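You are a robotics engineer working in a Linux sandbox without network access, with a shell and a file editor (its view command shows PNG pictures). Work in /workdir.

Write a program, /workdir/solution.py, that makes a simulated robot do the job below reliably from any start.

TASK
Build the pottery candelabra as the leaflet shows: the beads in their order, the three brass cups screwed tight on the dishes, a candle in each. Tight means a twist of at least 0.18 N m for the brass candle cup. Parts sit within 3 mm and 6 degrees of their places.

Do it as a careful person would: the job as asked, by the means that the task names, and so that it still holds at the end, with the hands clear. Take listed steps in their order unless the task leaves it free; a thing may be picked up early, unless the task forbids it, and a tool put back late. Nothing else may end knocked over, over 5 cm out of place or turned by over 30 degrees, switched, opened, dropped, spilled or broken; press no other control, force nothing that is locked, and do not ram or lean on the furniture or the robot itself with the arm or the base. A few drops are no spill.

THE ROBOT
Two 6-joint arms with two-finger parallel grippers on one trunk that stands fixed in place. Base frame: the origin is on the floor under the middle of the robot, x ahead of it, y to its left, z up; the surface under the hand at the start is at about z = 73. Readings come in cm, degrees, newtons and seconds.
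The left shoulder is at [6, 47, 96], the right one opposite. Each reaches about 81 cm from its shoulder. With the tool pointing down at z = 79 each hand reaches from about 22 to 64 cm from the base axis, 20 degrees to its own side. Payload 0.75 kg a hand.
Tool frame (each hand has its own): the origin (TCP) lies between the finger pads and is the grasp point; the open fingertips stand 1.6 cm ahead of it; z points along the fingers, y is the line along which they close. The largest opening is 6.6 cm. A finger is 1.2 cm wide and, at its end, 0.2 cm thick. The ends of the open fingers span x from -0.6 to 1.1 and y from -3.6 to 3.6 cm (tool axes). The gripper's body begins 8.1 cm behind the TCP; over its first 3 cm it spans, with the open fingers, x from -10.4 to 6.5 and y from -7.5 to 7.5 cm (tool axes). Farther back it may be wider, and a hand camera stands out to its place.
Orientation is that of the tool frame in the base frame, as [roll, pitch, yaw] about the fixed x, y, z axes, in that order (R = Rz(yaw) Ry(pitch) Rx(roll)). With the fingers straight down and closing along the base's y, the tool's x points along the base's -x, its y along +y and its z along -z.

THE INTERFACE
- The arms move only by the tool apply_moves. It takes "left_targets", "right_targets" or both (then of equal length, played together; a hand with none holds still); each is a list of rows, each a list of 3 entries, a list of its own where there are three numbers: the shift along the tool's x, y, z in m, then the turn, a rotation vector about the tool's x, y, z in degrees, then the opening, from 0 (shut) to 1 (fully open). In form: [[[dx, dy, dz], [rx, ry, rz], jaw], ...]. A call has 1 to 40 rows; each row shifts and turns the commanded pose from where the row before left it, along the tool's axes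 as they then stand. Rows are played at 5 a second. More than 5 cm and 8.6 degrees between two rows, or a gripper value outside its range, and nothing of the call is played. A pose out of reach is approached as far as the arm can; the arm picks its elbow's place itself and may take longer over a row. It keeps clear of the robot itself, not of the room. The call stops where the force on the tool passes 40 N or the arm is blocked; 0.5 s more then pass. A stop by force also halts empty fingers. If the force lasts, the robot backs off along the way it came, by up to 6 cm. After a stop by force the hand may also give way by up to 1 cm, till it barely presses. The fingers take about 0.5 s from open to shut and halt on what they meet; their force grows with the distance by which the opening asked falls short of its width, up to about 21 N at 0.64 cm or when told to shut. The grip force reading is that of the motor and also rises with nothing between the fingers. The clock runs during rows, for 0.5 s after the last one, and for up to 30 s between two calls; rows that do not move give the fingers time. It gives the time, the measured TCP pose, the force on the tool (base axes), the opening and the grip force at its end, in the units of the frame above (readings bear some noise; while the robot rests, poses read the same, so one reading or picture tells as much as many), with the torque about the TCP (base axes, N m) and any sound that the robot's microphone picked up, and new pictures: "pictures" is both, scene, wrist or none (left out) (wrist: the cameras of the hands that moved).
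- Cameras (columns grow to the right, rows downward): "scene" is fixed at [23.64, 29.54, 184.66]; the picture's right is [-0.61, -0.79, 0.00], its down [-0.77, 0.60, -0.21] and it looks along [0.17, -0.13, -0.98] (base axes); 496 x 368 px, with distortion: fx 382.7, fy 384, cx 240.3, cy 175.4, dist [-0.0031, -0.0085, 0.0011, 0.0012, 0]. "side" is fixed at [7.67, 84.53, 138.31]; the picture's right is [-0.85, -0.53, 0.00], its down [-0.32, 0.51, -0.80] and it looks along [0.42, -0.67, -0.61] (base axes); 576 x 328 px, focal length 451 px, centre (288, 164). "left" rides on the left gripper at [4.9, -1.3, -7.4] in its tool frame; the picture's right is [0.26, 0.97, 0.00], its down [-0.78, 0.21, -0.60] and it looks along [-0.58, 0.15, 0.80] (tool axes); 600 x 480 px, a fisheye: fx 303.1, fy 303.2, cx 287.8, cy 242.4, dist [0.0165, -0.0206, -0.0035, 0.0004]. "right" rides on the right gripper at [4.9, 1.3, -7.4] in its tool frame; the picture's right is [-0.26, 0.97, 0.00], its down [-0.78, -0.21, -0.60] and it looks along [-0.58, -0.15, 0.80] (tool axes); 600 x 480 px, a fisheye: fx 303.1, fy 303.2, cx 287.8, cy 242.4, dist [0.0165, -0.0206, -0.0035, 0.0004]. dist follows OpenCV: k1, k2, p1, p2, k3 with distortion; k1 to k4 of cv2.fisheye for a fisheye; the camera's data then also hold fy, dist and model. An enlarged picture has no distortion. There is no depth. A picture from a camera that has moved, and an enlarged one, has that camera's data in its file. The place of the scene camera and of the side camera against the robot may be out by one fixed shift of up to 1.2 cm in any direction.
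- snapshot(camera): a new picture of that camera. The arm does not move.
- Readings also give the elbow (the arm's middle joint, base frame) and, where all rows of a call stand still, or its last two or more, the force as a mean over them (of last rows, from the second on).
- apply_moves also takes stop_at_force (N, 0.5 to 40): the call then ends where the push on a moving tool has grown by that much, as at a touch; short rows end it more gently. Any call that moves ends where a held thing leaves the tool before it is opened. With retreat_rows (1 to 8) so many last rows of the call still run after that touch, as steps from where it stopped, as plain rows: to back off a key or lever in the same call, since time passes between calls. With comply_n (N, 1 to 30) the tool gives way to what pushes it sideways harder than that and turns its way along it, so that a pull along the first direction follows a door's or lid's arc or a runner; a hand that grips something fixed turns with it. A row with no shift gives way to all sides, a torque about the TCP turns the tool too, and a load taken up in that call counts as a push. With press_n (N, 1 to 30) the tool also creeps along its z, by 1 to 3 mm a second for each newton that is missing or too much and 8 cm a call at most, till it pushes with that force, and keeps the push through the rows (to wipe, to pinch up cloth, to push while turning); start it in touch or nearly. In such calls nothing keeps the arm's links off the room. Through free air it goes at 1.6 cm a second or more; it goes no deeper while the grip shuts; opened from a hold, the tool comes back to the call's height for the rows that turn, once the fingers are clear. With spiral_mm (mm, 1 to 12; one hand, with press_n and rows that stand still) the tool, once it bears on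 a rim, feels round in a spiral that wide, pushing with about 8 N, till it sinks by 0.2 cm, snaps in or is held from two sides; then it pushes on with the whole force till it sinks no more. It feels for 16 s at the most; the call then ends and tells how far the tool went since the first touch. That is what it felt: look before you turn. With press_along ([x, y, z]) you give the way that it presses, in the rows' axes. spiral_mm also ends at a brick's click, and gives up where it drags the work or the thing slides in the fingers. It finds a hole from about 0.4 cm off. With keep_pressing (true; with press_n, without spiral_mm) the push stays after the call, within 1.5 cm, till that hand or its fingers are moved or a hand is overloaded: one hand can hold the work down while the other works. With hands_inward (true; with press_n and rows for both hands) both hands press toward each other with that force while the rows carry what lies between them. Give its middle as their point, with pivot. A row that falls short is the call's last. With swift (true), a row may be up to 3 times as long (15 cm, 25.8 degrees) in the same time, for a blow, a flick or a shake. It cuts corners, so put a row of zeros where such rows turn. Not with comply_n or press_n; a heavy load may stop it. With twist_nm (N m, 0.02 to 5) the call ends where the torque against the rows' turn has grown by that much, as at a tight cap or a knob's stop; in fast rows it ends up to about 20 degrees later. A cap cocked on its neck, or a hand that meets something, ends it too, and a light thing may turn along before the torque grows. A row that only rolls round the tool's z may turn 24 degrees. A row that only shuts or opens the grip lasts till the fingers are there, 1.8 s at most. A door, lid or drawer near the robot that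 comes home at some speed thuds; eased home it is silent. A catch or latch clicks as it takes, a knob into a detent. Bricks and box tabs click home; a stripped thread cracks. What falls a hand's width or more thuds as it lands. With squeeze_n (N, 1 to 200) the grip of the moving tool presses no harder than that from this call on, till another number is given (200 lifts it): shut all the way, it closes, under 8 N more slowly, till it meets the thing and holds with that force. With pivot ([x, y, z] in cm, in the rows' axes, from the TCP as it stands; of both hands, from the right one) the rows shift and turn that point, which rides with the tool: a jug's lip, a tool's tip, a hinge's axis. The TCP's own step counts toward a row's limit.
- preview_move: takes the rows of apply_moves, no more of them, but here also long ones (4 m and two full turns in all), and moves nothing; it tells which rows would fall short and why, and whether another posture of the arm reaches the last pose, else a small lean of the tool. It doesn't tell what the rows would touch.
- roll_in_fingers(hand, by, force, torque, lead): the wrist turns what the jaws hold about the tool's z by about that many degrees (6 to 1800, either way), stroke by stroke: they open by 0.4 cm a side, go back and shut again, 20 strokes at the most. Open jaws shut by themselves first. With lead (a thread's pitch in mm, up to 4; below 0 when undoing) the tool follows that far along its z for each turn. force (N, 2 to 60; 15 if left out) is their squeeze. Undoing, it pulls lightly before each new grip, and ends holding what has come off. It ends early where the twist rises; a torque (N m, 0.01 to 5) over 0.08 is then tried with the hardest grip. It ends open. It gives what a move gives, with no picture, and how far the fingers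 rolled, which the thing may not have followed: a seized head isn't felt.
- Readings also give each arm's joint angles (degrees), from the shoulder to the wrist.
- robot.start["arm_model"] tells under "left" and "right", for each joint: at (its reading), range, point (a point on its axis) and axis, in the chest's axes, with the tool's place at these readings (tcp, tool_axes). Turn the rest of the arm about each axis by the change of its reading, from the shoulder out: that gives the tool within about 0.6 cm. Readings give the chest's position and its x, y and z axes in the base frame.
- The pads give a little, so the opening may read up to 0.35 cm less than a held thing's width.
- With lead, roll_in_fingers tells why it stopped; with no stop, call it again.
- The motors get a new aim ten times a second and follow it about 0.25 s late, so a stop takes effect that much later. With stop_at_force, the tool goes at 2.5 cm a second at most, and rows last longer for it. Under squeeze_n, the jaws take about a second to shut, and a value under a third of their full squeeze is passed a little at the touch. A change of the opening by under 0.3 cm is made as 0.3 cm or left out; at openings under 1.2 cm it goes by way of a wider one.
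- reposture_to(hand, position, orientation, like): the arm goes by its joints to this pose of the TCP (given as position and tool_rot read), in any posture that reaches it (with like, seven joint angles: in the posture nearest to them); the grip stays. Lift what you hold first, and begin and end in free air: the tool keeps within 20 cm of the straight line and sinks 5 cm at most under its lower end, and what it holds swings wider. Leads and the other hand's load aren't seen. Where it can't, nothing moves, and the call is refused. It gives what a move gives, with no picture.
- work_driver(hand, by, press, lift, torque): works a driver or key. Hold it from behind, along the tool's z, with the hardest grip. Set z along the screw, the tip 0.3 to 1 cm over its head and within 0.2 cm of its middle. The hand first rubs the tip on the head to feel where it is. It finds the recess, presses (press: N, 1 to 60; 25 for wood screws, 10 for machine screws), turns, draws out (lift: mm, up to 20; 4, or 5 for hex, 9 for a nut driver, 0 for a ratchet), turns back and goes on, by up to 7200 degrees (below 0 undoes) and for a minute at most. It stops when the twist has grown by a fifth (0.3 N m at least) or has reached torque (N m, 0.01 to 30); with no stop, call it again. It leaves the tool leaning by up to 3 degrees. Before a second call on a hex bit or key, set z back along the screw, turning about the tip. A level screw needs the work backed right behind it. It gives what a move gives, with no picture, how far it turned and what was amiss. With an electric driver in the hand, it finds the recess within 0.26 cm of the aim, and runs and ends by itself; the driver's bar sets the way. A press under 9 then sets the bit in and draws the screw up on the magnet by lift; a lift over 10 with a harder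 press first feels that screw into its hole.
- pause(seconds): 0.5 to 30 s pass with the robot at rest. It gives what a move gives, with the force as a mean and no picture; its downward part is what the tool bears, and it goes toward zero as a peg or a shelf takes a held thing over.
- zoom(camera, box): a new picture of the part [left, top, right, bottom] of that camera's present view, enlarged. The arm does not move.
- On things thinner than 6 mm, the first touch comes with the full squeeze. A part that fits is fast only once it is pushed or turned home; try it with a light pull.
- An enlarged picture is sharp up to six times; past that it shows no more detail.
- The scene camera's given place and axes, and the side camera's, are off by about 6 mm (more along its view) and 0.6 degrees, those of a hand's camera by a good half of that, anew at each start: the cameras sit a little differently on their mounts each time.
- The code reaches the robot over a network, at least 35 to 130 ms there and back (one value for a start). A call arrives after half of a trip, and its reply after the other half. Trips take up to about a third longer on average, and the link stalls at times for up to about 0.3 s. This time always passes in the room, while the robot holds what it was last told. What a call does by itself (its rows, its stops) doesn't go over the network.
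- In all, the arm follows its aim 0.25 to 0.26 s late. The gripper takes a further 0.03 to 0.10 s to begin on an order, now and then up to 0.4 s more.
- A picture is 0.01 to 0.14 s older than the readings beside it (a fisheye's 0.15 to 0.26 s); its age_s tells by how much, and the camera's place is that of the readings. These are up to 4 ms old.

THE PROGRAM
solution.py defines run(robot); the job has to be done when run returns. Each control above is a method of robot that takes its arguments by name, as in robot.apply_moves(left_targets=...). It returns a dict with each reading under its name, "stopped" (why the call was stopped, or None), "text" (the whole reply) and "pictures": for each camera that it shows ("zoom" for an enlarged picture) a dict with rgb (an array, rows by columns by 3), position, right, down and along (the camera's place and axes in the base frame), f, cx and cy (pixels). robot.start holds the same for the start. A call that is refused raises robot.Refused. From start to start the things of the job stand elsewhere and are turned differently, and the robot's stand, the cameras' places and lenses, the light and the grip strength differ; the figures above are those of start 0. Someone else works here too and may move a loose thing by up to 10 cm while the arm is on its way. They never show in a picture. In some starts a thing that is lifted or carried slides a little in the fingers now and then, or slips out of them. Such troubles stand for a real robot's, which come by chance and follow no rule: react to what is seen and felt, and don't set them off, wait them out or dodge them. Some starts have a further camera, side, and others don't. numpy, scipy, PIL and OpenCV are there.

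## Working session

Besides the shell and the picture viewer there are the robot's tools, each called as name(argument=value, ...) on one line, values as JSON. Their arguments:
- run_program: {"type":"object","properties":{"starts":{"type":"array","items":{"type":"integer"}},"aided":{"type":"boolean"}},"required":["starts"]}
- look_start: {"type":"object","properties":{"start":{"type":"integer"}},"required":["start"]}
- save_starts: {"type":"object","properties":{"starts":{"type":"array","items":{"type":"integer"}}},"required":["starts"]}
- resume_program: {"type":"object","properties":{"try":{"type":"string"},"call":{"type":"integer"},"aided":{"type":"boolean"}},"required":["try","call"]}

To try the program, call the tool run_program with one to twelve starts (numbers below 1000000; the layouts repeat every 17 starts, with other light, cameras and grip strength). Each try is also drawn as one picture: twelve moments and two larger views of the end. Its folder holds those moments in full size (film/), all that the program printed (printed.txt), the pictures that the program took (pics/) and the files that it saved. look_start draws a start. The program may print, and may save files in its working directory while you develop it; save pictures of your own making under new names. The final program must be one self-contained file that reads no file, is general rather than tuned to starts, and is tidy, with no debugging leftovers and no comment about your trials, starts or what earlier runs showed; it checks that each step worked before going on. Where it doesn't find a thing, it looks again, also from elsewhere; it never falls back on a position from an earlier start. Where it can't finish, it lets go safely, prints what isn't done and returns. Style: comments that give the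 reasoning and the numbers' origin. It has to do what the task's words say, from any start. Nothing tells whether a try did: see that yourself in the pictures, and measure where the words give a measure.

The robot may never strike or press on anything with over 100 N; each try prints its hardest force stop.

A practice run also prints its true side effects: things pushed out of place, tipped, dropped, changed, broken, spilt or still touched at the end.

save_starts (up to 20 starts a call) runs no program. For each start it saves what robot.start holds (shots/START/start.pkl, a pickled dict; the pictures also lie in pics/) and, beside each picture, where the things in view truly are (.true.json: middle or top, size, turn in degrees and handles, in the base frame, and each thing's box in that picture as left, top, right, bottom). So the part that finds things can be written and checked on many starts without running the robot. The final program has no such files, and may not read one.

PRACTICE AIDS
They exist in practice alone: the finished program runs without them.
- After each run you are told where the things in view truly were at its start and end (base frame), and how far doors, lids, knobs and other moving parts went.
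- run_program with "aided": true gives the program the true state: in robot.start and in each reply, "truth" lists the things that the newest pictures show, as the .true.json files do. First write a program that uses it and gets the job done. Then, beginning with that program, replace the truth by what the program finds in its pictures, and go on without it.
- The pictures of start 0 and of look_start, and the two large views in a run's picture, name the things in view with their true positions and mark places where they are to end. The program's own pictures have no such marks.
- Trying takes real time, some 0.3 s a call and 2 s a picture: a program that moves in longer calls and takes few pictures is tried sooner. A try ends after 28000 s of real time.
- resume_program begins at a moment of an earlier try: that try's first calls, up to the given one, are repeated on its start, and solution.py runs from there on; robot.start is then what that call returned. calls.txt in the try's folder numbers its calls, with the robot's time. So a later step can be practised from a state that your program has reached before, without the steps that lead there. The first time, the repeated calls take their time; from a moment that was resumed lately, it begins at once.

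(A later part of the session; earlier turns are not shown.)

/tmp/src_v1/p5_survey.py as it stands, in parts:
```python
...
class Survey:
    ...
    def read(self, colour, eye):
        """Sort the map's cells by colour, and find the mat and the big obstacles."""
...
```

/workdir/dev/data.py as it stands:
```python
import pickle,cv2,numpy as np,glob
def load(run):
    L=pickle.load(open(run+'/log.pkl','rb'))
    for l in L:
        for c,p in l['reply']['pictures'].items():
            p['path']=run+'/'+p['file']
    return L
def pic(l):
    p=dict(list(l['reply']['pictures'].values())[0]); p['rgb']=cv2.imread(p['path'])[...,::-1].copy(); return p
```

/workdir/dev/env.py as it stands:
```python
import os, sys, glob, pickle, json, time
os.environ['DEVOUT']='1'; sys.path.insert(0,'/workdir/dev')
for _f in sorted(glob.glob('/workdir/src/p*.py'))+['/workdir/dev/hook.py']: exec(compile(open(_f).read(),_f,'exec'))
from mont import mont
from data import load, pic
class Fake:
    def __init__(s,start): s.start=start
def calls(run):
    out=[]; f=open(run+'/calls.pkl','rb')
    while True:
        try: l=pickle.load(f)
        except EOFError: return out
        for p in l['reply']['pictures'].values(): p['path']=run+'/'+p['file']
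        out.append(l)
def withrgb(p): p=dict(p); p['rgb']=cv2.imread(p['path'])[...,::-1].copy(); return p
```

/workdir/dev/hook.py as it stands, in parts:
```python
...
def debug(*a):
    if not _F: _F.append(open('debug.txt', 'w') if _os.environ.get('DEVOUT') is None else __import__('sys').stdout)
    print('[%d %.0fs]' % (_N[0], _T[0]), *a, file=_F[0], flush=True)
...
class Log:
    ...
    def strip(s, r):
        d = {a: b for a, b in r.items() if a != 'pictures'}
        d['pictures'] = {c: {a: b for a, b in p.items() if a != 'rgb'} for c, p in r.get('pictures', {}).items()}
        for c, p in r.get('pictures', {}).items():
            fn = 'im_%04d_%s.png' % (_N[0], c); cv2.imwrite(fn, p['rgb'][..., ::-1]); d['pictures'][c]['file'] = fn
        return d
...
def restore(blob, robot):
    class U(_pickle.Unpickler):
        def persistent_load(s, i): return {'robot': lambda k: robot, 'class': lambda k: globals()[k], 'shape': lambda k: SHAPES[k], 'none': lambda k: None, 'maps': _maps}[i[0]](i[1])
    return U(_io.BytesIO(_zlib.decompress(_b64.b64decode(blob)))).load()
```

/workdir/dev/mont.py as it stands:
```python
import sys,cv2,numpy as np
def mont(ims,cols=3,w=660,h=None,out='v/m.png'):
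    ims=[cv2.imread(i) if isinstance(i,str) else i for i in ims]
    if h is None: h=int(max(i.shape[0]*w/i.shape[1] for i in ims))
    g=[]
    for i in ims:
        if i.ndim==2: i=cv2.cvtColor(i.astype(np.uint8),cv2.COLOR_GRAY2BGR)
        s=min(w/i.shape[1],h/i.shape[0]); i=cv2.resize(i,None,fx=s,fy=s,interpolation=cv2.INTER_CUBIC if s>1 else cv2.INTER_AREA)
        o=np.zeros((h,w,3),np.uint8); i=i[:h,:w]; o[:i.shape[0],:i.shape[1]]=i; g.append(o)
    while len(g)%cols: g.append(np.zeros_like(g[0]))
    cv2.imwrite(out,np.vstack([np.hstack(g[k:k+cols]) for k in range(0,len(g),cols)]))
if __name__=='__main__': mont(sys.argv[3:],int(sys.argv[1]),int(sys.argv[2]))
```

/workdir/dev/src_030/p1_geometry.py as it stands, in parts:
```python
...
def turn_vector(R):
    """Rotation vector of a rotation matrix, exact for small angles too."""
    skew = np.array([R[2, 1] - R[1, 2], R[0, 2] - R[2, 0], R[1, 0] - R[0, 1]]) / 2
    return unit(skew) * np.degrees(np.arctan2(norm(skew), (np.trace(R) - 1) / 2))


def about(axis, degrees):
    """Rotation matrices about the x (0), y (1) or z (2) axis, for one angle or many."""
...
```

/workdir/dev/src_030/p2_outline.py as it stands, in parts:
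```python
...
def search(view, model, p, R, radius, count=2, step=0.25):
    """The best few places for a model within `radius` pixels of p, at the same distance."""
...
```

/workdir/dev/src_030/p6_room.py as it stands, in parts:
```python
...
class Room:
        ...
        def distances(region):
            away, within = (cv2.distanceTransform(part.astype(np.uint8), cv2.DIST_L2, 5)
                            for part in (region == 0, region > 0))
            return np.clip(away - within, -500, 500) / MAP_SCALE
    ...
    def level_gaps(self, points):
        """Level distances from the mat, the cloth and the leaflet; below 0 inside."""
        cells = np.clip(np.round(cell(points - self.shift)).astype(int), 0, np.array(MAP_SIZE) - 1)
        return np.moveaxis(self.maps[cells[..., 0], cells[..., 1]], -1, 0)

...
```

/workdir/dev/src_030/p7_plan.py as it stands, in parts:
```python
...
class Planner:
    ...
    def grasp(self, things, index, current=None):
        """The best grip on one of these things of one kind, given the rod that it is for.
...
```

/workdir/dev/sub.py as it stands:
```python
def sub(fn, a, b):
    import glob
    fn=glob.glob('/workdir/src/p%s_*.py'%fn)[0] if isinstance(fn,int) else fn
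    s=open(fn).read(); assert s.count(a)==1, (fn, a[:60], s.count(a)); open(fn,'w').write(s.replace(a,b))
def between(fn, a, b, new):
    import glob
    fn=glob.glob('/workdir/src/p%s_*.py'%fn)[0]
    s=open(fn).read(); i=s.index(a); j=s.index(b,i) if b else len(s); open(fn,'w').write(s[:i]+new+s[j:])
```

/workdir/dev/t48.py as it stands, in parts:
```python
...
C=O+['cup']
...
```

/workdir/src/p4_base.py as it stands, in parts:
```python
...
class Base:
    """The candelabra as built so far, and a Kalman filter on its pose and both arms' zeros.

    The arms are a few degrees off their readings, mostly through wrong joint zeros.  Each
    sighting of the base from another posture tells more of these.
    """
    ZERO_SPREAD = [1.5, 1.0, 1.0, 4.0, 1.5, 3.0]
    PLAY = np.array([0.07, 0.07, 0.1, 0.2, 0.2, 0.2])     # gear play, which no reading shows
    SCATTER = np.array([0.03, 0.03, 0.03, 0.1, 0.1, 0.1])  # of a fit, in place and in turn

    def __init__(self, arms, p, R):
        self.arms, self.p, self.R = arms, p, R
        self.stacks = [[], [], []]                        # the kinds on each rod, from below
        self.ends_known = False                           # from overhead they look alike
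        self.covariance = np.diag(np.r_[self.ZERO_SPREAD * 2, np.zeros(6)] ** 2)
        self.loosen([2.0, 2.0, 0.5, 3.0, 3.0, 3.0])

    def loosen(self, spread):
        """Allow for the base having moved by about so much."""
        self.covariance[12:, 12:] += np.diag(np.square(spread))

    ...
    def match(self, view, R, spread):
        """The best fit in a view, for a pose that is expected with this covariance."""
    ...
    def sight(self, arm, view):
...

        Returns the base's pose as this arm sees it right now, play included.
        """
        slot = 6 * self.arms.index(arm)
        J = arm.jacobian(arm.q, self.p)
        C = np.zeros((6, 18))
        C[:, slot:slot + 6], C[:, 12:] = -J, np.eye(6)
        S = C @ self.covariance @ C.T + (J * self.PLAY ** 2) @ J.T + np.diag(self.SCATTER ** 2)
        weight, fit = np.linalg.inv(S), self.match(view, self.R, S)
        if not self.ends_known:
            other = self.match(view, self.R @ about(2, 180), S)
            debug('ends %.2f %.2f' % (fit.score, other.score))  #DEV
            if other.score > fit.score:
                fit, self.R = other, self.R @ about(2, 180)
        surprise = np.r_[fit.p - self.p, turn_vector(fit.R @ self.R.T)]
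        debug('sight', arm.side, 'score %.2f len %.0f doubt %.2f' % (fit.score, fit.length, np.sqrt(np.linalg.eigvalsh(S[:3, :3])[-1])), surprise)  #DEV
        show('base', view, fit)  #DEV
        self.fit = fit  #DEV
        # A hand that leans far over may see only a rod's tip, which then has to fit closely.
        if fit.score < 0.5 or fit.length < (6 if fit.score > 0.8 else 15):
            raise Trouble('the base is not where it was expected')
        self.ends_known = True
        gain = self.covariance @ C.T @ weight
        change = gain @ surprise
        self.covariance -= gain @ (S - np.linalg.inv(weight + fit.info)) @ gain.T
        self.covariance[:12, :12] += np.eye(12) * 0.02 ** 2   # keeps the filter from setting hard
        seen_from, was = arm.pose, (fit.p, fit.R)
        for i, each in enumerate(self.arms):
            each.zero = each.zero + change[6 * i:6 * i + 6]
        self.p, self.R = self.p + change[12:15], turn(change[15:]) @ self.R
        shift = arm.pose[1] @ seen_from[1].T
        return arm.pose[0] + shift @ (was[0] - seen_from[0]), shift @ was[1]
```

View /workdir/v/m.png

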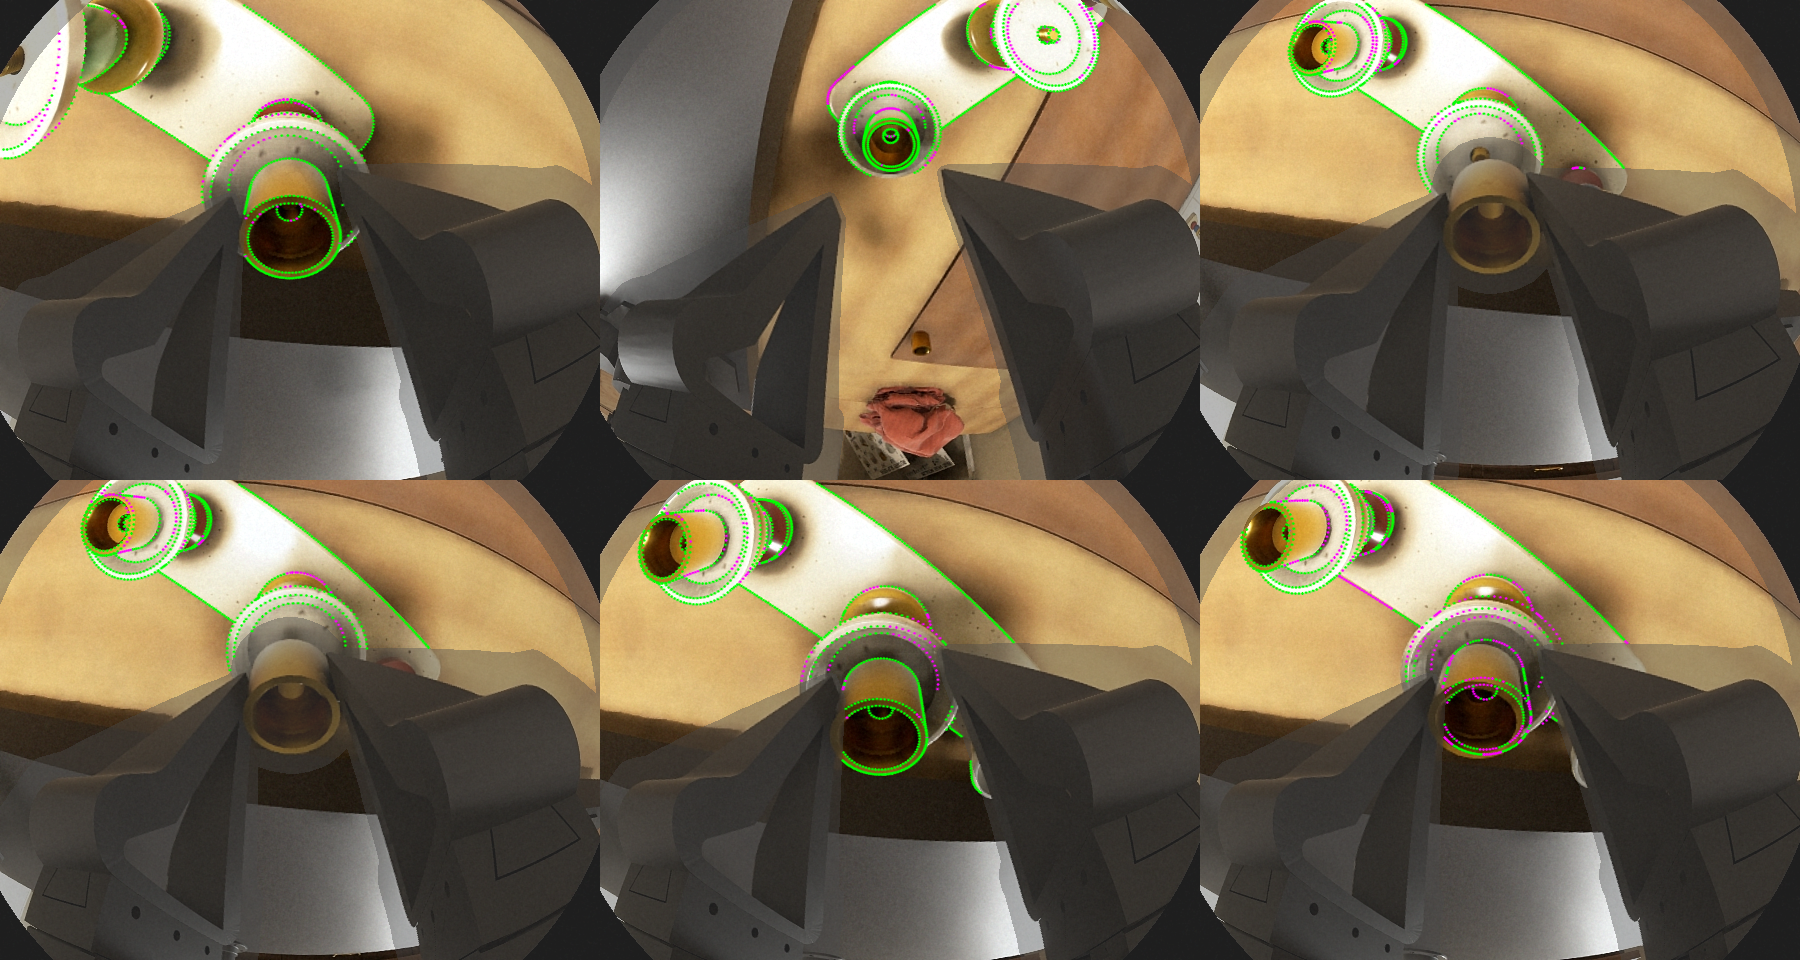

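View /workdir/runs/030_start4098/film.png

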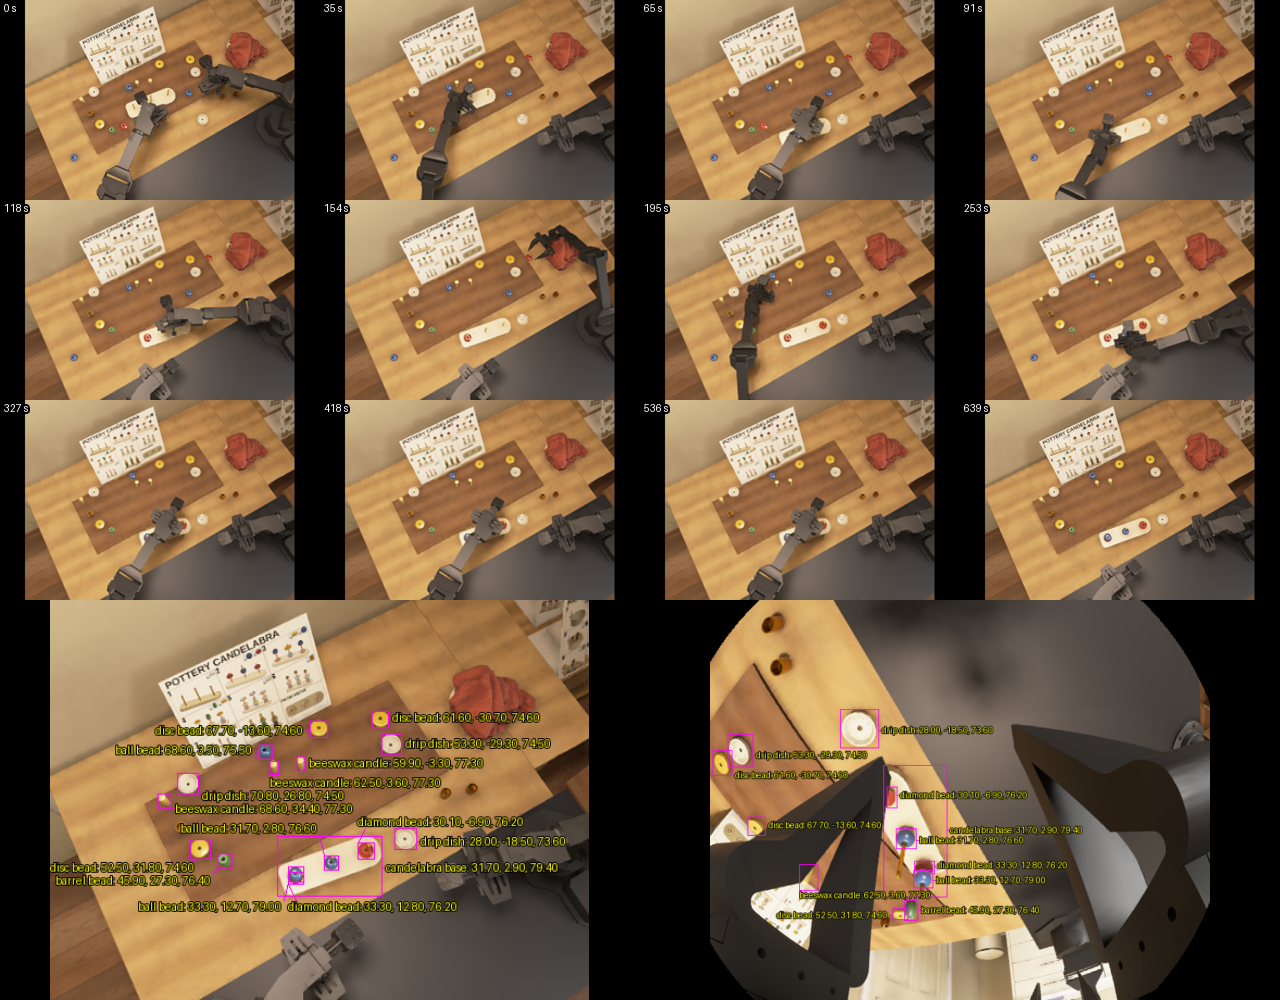

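```bash
cd /workdir; cat runs/030_start4098/printed.txt; ls runs/029_start307 | grep state; grep -v "  follow" runs/029_start307/debug.txt | grep -E "survey|=====|grasp (l|r)" | head -40; cat src/p5_survey.py | head -60
```

```text
Trouble while trying to put a ball on rod 2: the ball is no longer where it was.
Trouble while trying to put a ball on rod 3: no hand can get at one.
Trouble while trying to put a ball on rod 3: no hand can get at one.
Trouble while trying to put a ball on rod 3: no hand can get at one.
Trouble while trying to put a ball on rod 3: no hand can get at one.
Trouble while trying to put a ball on rod 3: no hand can get at one.
Trouble while trying to put a ball on rod 3: no hand can get at one.
Trouble while trying to put a ball on rod 3: no hand can get at one.
Trouble while trying to put a ball on rod 3: no hand can get at one.
Trouble while trying to put a ball on rod 3: no hand can get at one.
Trouble while trying to put a ball on rod 3: no hand can get at one.
Trouble while trying to put a ball on rod 3: no hand can get at one.
Trouble while trying to put a ball on rod 3: no hand can get at one.
Not finished: could not put a ball on rod 3: no hand can get at one.  The steps after that are not done either.
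state_0067.pkl
state_0089.pkl
state_0115.pkl
state_0134.pkl
state_0156.pkl
state_0177.pkl
state_0197.pkl
state_0220.pkl
state_0241.pkl
state_0264.pkl
state_0287.pkl
state_0307.pkl
state_0363.pkl
state_0418.pkl
state_0470.pkl
state_0492.pkl
state_0516.pkl
state_0536.pkl
[0 0s] ===== bring the base within reach
[11 3s] survey [50.12  0.39 75.73] ['dish 28 -20 0.92', 'dish 71 26 0.87', 'dish 54 -31 0.86', 'diamond 45 20 0.86', 'ball 64 7 0.84', 'ball 43 51 0.84', 'candle 69 34 0.82', 'disc 52 31 0.82', 'cup 31 -45 0.81', 'ball 45 -21 0.81', 'disc 69 -15 0.80', 'barrel 46 26 0.80', 'candle 60 -5 0.78', 'cup 34 -37 0.78', 'disc 63 -33 0.77', 'candle 63 3 0.77', 'cup 60 33 0.74', 'diamond 58 -43 0.68']
[45 81s] survey [31.51 -0.92 74.83] ['dish 27 -21 0.92', 'dish 70 26 0.88', 'dish 53 -31 0.86', 'diamond 44 20 0.86', 'ball 62 7 0.85', 'ball 41 51 0.84', 'ball 43 -21 0.83', 'disc 51 31 0.82', 'candle 68 34 0.82', 'cup 30 -45 0.82', 'candle 59 -5 0.80', 'barrel 44 26 0.80', 'disc 67 -15 0.80', 'cup 32 -37 0.78', 'candle 62 2 0.77', 'disc 61 -32 0.77', 'cup 58 33 0.73', 'diamond 57 -43 0.66']
[46 93s] ===== put a diamond on rod 1
[46 93s] grasp left diamond [44.73 20.71 75.12] cost 2.5 lean 20 [ 27.11  35.71 101.58  29.82  35.26 -80.49]
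[47 97s] grasp left diamond [45.12 20.84 75.11] cost 2.5 lean 20 [ 26.93  36.15 100.49  28.46  36.04 -78.94]
[67 130s] ===== put a diamond on rod 3
[67 130s] grasp right diamond [ 58.14 -42.35  74.07] cost 3.8 lean 20 [  -2.44   49.97   74.39   24.     57.14 -100.95]
[70 139s] grasp right diamond [ 56.89 -41.14  74.65] cost 4.4 lean 10 [  -8.53   52.7    76.07   45.8    65.02 -108.91]
[89 175s] ===== put a ball on rod 2
[89 175s] grasp left ball [62.96  8.57 75.5 ] cost -1.7 lean 40 [ 29.43  62.55  52.79  31.16  31.11 -46.68]
[92 184s] grasp left ball [63.02  8.23 75.53] cost -2.6 lean 40 [ 29.9   63.81  49.33  26.93  34.03 -42.43]
[115 221s] ===== put a ball on rod 1
[115 221s] grasp left ball [42.01 51.37 74.57] cost 1.2 lean 15 [ -2.32  23.6  127.63 -27.85  18.33  60.3 ]
[116 229s] grasp left ball [42.79 51.25 74.65] cost 1.1 lean 20 [ -1.14  23.96 127.51 -36.25  17.35  69.11]
[134 261s] ===== put a ball on rod 3
[134 261s] grasp right ball [ 44.11 -20.08  75.47] cost 1.6 lean 20 [ 35.23  31.58 109.19  -0.    19.22   0.  ]
[137 269s] grasp right ball [ 43.79 -19.29  75.51] cost 0.6 lean 20 [ 36.36  31.89 108.27  -0.79  20.31   0.77]
[156 296s] ===== put a disc on rod 2
[156 296s] grasp right disc [ 67.86 -14.27  74.52] cost -4.2 lean 40 [27.88 63.72 51.94  0.   24.34 -0.  ]
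[157 301s] grasp right disc [ 67.42 -13.8   74.67] cost -4.5 lean 45 [28.23 61.9  57.21  1.66 17.55 -1.32]
[177 332s] ===== put a disc on rod 1
[177 332s] grasp right disc [ 61.5  -31.28  75.33] cost 0.2 lean 30 [15.8  43.27 88.37  0.   18.36 -0.  ]
[178 338s] grasp right disc [ 61.14 -30.95  74.69] cost 0.7 lean 30 [15.92 44.27 86.94  2.32 21.   -2.08]
[197 366s] ===== put a disc on rod 3
[197 366s] grasp left disc [51.66 32.33 74.52] cost 2.3 lean 20 [ 22.56  35.33 103.27 -25.4   27.03  56.02]
[200 376s] grasp left disc [52.11 31.64 74.66] cost 1.1 lean 20 [ 22.54  36.19 100.51 -20.5   29.34  50.84]
[220 404s] ===== put a barrel on rod 2
[220 404s] grasp left barrel [44.99 27.44 76.41] cost 0.3 lean 20 [ 24.8   26.76 116.3   13.3   17.78 -23.84]
[221 410s] grasp left barrel [45.39 27.23 76.43] cost 0.4 lean 20 [ 25.36  27.06 115.86  10.07  16.94 -20.63]
[241 439s] ===== put a dish on rod 1
[241 439s] grasp left dish [70.38 26.95 74.46] cost -0.7 lean 50 [ 25.76  61.46  62.13 -66.86  31.21  90.5 ]
[242 446s] grasp left dish [70.51 26.59 74.57] cost -1.3 lean 50 [ 26.09  61.82  61.36 -67.05  31.55  90.36]
[264 482s] ===== put a dish on rod 3
[264 482s] grasp right dish [ 53.38 -30.48  74.5 ] cost 2.1 lean 25 [ 21.27  35.63 104.21 -18.2   16.42  28.46]
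[267 493s] grasp right dish [ 52.79 -29.53  74.56] cost 1.1 lean 25 [ 22.56  35.22 105.04 -19.17  15.82  29.46]
[287 521s] ===== put a dish on rod 2
[287 521s] grasp right dish [ 27.35 -19.63  73.64] cost 1.4 lean 15 [ 45.87  23.51 129.83  34.35  19.32 -77.98]
[288 526s] grasp right dish [ 27.47 -18.82  73.69] cost 1.4 lean 15 [ 46.83  23.88 128.98  34.3   18.78 -77.77]
[307 554s] ===== put a cup on rod 1
# ---------------------------------------------------------------- the table, seen from overhead

TABLE, MAT = 73.0, 73.9              # heights of the table and of the mat on it
MAP_CORNER, MAP_SCALE, MAP_SIZE = np.array([92.0, 80.0]), 5, (420, 800)    # 5 cells to the cm
MAP_HEIGHT = 75.0                    # the pictures are laid onto this plane, that of most parts
MIDDLE = np.s_[110:335, 175:575]     # x 25 to 70, y -35 to 45: mostly dark mat or light table

# Colours as log(red/green), log(green/blue) and log(green), less those of the ground (the mean
# of mat and table), which takes out the light and the camera's cast: mean and spread.
COLOURS = {
    'mat': ((0.05, -0.03, -0.3), (0.04, 0.05, 0.25)),
    'table': ((-0.04, 0.03, 0.15), (0.035, 0.035, 0.2)),
    'ball': ((-0.48, -0.68, -0.15), (0.15, 0.18, 0.4)),
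    'barrel': ((-0.53, 0.0, 0.1), (0.13, 0.12, 0.35)),
    'diamond': ((0.5, -0.05, -0.4), (0.17, 0.13, 0.35)),
    'disc': ((-0.08, 0.6, 0.44), (0.08, 0.2, 0.17)),
    'dish': ((-0.23, -0.24, 0.52), (0.05, 0.07, 0.22)),
    'cup': ((0.22, 0.95, -0.65), (0.17, 0.42, 0.5)),
    'candle': ((-0.1, 0.17, 0.36), (0.07, 0.06, 0.25)),
    'cloth': ((0.39, -0.13, -0.5), (0.05, 0.04, 0.2)),
    'other': ((-0.2, -0.3, -0.5), (0.4, 0.4, 0.9)),
}


def tints(rgb):
    red, green, blue = np.moveaxis(np.log(rgb + np.float32(6)), -1, 0)
    return np.stack([red - green, green - blue, green], -1)


def cell(point):
    """Row and column on the map."""
    return (MAP_CORNER - np.asarray(point)[..., :2]) * MAP_SCALE


def oblong(length, width, yaw=0.0):
    """A filter kernel on the map: a round-ended bar, or a disc where it is as wide as long."""
    half = int(length / 2 * MAP_SCALE) + 1
    x, y = np.mgrid[-half:half + 1, -half:half + 1] / MAP_SCALE
    X = np.dstack([x, y]) @ about(2, yaw)[:2, :2]
    X[..., 0] = np.maximum(np.abs(X[..., 0]) - (length - width) / 2, 0)
    return (norm(X) <= width / 2).astype(np.uint8)


def mean_over(image, kernel, hole=None):
    if hole is not None:
        kernel = kernel - np.pad(hole, (len(kernel) - len(hole)) // 2)
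    return cv2.filter2D(image, -1, kernel.astype(np.float32) / kernel.sum())


class Thing:
    """A loose part: its kind, its pose, and how well it showed."""

    def __init__(self, kind, p, R, score):
        self.kind, self.shape, self.p, self.R, self.score = kind, SHAPES[kind], p, R, score


def overhead_tiles(robot):
    """The scene camera's view as nine enlarged tiles that overlap a little."""
    height, width = robot.start['pictures']['scene']['rgb'].shape[:2]
    tiles = []
```

```bash
cd /workdir; cat > dev/t49.py <<'E'
exec(open('/workdir/dev/env.py').read())
import zlib,base64
def state(run,n):
    st=calls(run)[0]['reply']
    blob=base64.b64encode(zlib.compress(open('%s/state_%04d.pkl'%(run,n),'rb').read()))
    return restore(blob,Fake(st))
if __name__=='__main__':
  job=state('runs/029_start307',134); room=job.room; pl=job.plan
  print(job.base.p,job.base.yaw,job.base.stacks,[a.zero for a in job.arms])
  ball=[t for t in room.things if t.kind=='ball'][0]
  for t in room.things: print(t.kind,t.p)
  for xy in ((68.6,3.5),(68.0,3.5),(67.5,3.5),(69,3)):
    ball.p=np.array([*xy,75.5]); ball.score=1
    allt=room.things
    print(xy,pl.distances(ball.p),room.level_gaps(ball.p))
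    t=time.time(); print(' all',pl.grasp([ball],2).cost,time.time()-t)
    room.things=[t for t in allt if t is ball or t.kind!='candle' or abs(t.p[1]-3)>2]; print(' -1 candle',pl.grasp([ball],2).cost)
    room.things=[t for t in allt if t is ball or t.kind!='candle']; print(' no candles',pl.grasp([ball],2).cost)
    room.things=[ball]; p=pl.grasp([ball],2); print(' alone',p.cost,p.arm and p.arm.side)
    b=room.base.p.copy(); room.base.p=b+[0,0,-30]; p=pl.grasp([ball],None); print(' no base',p.cost,p.arm and p.arm.side); room.base.p=b
    room.things=allt
E
python dev/t49.py
```

```text
[31.5   0.6  74.86] -93.83565550722426 [['diamond', 'ball'], ['ball'], ['diamond']] [array([-1.78, -0.68,  0.52,  4.82,  1.19, -2.21]), array([ 0.72, -0.18,  0.86, -2.44,  0.04,  1.42])]
dish [ 27.57 -19.67  73.64]
dish [70.6  26.91 74.46]
dish [ 53.54 -30.51  74.5 ]
ball [ 44.11 -20.08  75.47]
disc [51.98 31.84 74.52]
candle [68.33 34.64 77.23]
cup [ 30.79 -43.7   74.61]
candle [59.95 -3.78 77.24]
barrel [45.26 27.18 76.41]
disc [ 68.07 -14.29  74.52]
cup [ 33.26 -36.43  74.37]
candle [62.51  3.29 77.28]
disc [ 61.77 -31.54  75.33]
cup [59.24 33.66 75.23]
(68.6, 3.5) [76.24 80.42] [-4.   57.67  3.8 ]
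 all 989.0896897696102 0.23441648483276367
 -1 candle 989.0896897696102
 no candles 989.0896897696102
 alone 989.0896897696102 left
 no base 1003.6114497302977 left
(68.0, 3.5) [75.74 79.96] [-4.6  57.55  4.4 ]
 all 989.4832166132918 0.24125027656555176
 -1 candle 989.4832166132918
 no candles 989.4832166132918
 alone 989.4832166132918 left
 no base 1004.0049765739793 left
(67.5, 3.5) [75.34 79.57] [-5.2  57.44  5.  ]
 all 989.8101982260928 0.23701691627502441
 -1 candle 989.8101982260928
 no candles 989.8101982260928
 alone 989.8101982260928 left
 no base 1004.3319581867803 left
(69, 3) [76.85 80.42] [-3.6  57.15  3.4 ]
 all 988.5984607293638 0.17947888374328613
 -1 candle 988.5984607293638
 no candles 988.5984607293638
 alone 988.5984607293638 left
 no base 1003.1202206900513 left
```

```bash
cd /workdir; python - <<'E'
import glob,re,numpy as np
S=[];T=[]
for f in glob.glob('runs/02[5679]_*/debug.txt'):
    for l in open(f):
        m=re.search(r'sight (\w+) score ([\d.]+) len (\d+) doubt ([\d.]+)',l)
        if m: S.append((float(m[2]),int(m[3]),float(m[4]),f,l.strip()))
        m=re.search(r'top (\w+) ([\d.]+) len',l)
        if m: T.append((float(m[2]),m[1],f,l.strip()))
s=np.array([x[0] for x in S]); print(len(s),np.percentile(s,[0,.1,1,5,10,25,50,75]))
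for x in sorted(S)[:25]: print(x[3][5:-10],x[4])
for x in sorted(T)[:15]: print(x[2][5:-10],x[3])
E
python - <<'E'
import pickle
s=pickle.load(open('/workdir/shots/4098/start.pkl','rb')); print(s['arm_model']['left']['range'])
E
cat dev/replay.py
```

```text
2688 [0.42    0.57374 0.62    0.66    0.68    0.72    0.77    0.83   ]
026_start210 [15 25s] sight left score 0.42 len 99 doubt 0.25 [-0.12 -0.12  0.16 -0.13  0.39  0.04]
026_start210 [14 20s] sight left score 0.51 len 115 doubt 3.77 [-1.38 -1.73 -0.28  2.2  -3.8  -3.3 ]
029_start265 [401 749s] sight left score 0.56 len 46 doubt 0.24 [-0.05  0.1  -0.02  0.18  0.19 -0.5 ]
027_start266 [186 351s] sight left score 0.58 len 69 doubt 0.36 [ 0.08  0.01  0.01  0.09 -0.11  0.66]
027_start267 [376 684s] sight left score 0.58 len 105 doubt 0.24 [ 0.08  0.08 -0.13  0.39 -0.07  0.23]
029_start312 [315 582s] sight right score 0.59 len 123 doubt 0.35 [ 0.05  0.08  0.04  0.07  0.1  -0.27]
025_start211 [321 634s] sight right score 0.59 len 239 doubt 1.51 [ 0.22 -2.66  0.03 -0.38  0.21  0.67]
027_start271 [271 518s] sight left score 0.60 len 118 doubt 0.35 [ 0.03 -0.04 -0.02 -0.24  0.07 -0.22]
029_start314 [659 1307s] sight left score 0.60 len 175 doubt 0.18 [-0.06 -0.09 -0.04  0.02  0.   -0.11]
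025_start222 [499 1018s] sight left score 0.60 len 241 doubt 0.22 [ 0.03 -0.09  0.06 -0.22  0.    0.23]
029_start312 [585 1057s] sight left score 0.60 len 242 doubt 0.36 [ 0.04  0.11 -0.12  0.38 -0.16 -0.01]
025_start238 [326 675s] sight right score 0.61 len 93 doubt 0.19 [-0.07 -0.18 -0.13 -0.33  0.25 -0.2 ]
025_start238 [374 773s] sight right score 0.61 len 137 doubt 0.22 [ 0.11 -0.    0.09  0.15 -0.21  0.36]
029_start312 [613 1109s] sight left score 0.61 len 184 doubt 0.23 [-0.    0.05 -0.05  0.03  0.13 -0.14]
029_start310 [361 659s] sight right score 0.61 len 189 doubt 0.26 [-0.01  0.04  0.12 -0.13 -0.1   0.22]
027_start267 [617 1128s] sight left score 0.61 len 203 doubt 0.25 [-0.17 -0.02 -0.02  0.18  0.37  0.42]
025_start222 [497 1012s] sight left score 0.61 len 232 doubt 0.27 [ 0.19 -0.02  0.03 -0.26 -0.15  0.64]
025_start222 [498 1015s] sight left score 0.61 len 241 doubt 0.23 [ 0.16 -0.05  0.07 -0.24 -0.21  0.26]
025_start233 [362 720s] sight left score 0.62 len 41 doubt 0.16 [ 0.16  0.01  0.05 -0.01 -0.37 -0.04]
027_start267 [377 688s] sight left score 0.62 len 94 doubt 0.20 [-0.04  0.12 -0.08  0.39 -0.05 -0.12]
025_start222 [313 638s] sight left score 0.62 len 98 doubt 0.19 [-0.11  0.17 -0.12  0.39  0.01 -0.25]
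029_start312 [628 1131s] sight left score 0.62 len 110 doubt 0.20 [-0.04 -0.03  0.03 -0.4  -0.09  0.15]
027_start271 [191 389s] sight left score 0.62 len 119 doubt 0.21 [-0.03 -0.01  0.04 -0.06  0.05 -0.05]
027_start260 [299 556s] sight left score 0.62 len 141 doubt 0.23 [ 0.05  0.07 -0.06  0.06 -0.1  -0.11]
025_start211 [341 674s] sight right score 0.62 len 142 doubt 0.36 [ 0.02  0.02 -0.04  0.18 -0.09  0.02]
025_start211 [307 608s] top dish 0.40 len 50 [ 0.01 -0.07  0.06] tilt 0.6
029_start265 [401 749s] top dish 0.41 len 29 [ 0.01 -0.02 -0.01] tilt 0.3
025_start211 [610 1223s] top candle 0.43 len 26 [-0.06 -0.07 -0.02] tilt 0.7
025_start211 [306 604s] top dish 0.49 len 53 [-0.02 -0.02  0.  ] tilt 0.3
029_start312 [293 544s] top dish 0.49 len 53 [-0.06  0.04  0.07] tilt 0.2
025_start211 [611 1227s] top candle 0.51 len 26 [ 0.02 -0.11 -0.07] tilt 1.0
025_start233 [395 786s] top dish 0.52 len 51 [ 0.01 -0.09 -0.08] tilt 1.4
029_start312 [294 548s] top dish 0.52 len 50 [-0.09  0.07  0.08] tilt 0.5
025_start211 [612 1231s] top candle 0.53 len 26 [-0.01  0.   -0.09] tilt 1.0
029_start264 [289 497s] top dish 0.54 len 54 [-0.1   0.06  0.04] tilt 0.7
029_start308 [296 542s] top dish 0.54 len 54 [ 0.03  0.03 -0.12] tilt 0.8
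025_start211 [609 1219s] top candle 0.55 len 26 [0.02 0.01 0.06] tilt 0.9
027_start258 [292 529s] top dish 0.55 len 50 [-0.02  0.03 -0.08] tilt 0.6
027_start264 [284 489s] top dish 0.55 len 54 [-0.03  0.05 -0.11] tilt 0.7
025_start211 [111 226s] top ball 0.56 len 22 [0.01 0.02 0.07] tilt 1.0
[[-175.0, 175.0], [-104.0, 70.0], [0.0, 0.0], [2.0, 178.0], [-175.0, 175.0], [-105.0, 126.0], [-175.0, 175.0]]
# helpers to rebuild views of earlier runs (exec after env.py)
import re, zlib, base64
def job_at(run, n):
    st=sorted(glob.glob(run+'/state_*.pkl')); ns=[int(s[-8:-4]) for s in st]
    k=min(range(len(ns)), key=lambda i: abs(ns[i]-n)+ (0 if ns[i]>=n else 60))
    job=restore(base64.b64encode(zlib.compress(open(st[k],'rb').read())), None)
    prev=[s for s,m in zip(st,ns) if m<=n]
    if prev: job.base.stacks=restore(base64.b64encode(zlib.compress(open(prev[-1],'rb').read())), None).base.stacks
    else: job.base.stacks=[[],[],[]]
    return job
def view_at(job, C, n):
    c=C[n]; side=[k for k in c['reply']['pictures'] if k in('left','right')][0]
    arm=job.arms[side=='right']; arm.note(c['reply'])
    return arm, arm.view(withrgb(c['reply']['pictures'][side]))
def vec(s): return np.array([float(x) for x in s.split()])
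def lines(run, pat):
    for l in open(run+'/debug.txt'):
        m=re.match(r'\[(\d+) \d+s\] '+pat, l)
        if m: yield int(m.group(1)), l, [vec(x) for x in re.findall(r'\[([-0-9. e]+)\]', l)]
```

```bash
cd /workdir; python - <<'E'
exec(open('/workdir/dev/sub.py').read())
sub(4,"""    SCATTER = np.array([0.03, 0.03, 0.03, 0.1, 0.1, 0.1])  # of a fit, in place and in turn
""","""    SCATTER = np.array([0.03, 0.03, 0.03, 0.1, 0.1, 0.1])  # of a fit, in place and in turn
    JOLT = np.array([0.3, 0.3, 0.1, 1.5, 1.5, 2.0])       # a touch may shove it, or rock it so far
""")
sub(4,"""        weight, fit = np.linalg.inv(S), self.match(view, self.R, S)
""","""        fit = self.match(view, self.R, S)
""")
sub(4,"""                fit, self.R = other, self.R @ about(2, 180)
""","""                fit, self.R = other, self.R @ about(2, 180)
        elif fit.score < 0.65:       # a good fit scores about 0.75
            other = self.match(view, self.R, S + np.diag(self.JOLT ** 2))
            debug('jolt %.2f %.2f' % (fit.score, other.score), other.p - fit.p, turn_vector(other.R @ fit.R.T))  #DEV
            if other.score > fit.score + 0.03:
                fit, S = other, S + np.diag(self.JOLT ** 2)
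                self.loosen(self.JOLT)
""")
sub(4,"""        gain = self.covariance @ C.T @ weight
""","""        weight = np.linalg.inv(S)
        gain = self.covariance @ C.T @ weight
""")
E
python dev/t48.py | tail -12
```

```text
400 [0 0s] sight right score 0.70 len 94 doubt 0.21 [-0.02 -0.02  0.03  0.02 -0.    0.1 ]
[0 0s] top cup 0.82 len 28 [ 0.   -0.11  0.09] tilt 1.4
413 [0 0s] sight right score 0.65 len 117 doubt 0.23 [ 0.14 -0.03  0.06  0.22 -0.13 -0.81]
[0 0s] top cup 0.84 len 33 [ 0.11 -0.04  0.19] tilt 0.7
503 [0 0s] sight right score 0.70 len 161 doubt 0.54 [-0.14  0.06 -0.06 -0.25 -0.18  0.58]
505 [0 0s] sight right score 0.72 len 148 doubt 0.21 [ 0.01 -0.04 -0.01  0.03  0.   -0.01]
517 [0 0s] sight right score 0.71 len 153 doubt 0.35 [-0.01  0.05  0.   -0.63 -0.87  0.04]
[0 0s] top cup 0.85 len 24 [ 0.06 -0.07  0.37] tilt 1.4
528 [0 0s] jolt 0.59 0.76 [-0.02  0.01 -0.04] [-0.96 -0.85 -0.82]
[0 0s] sight right score 0.76 len 145 doubt 0.37 [ 0.08 -0.09  0.01 -1.37 -1.47  0.14]
[0 0s] top cup 0.83 len 25 [ 0.06 -0.07  0.28] tilt 1.5
[30.62 -4.43 75.46] [-4.69 -3.8  59.93] [-0.09  0.04  0.99]
```

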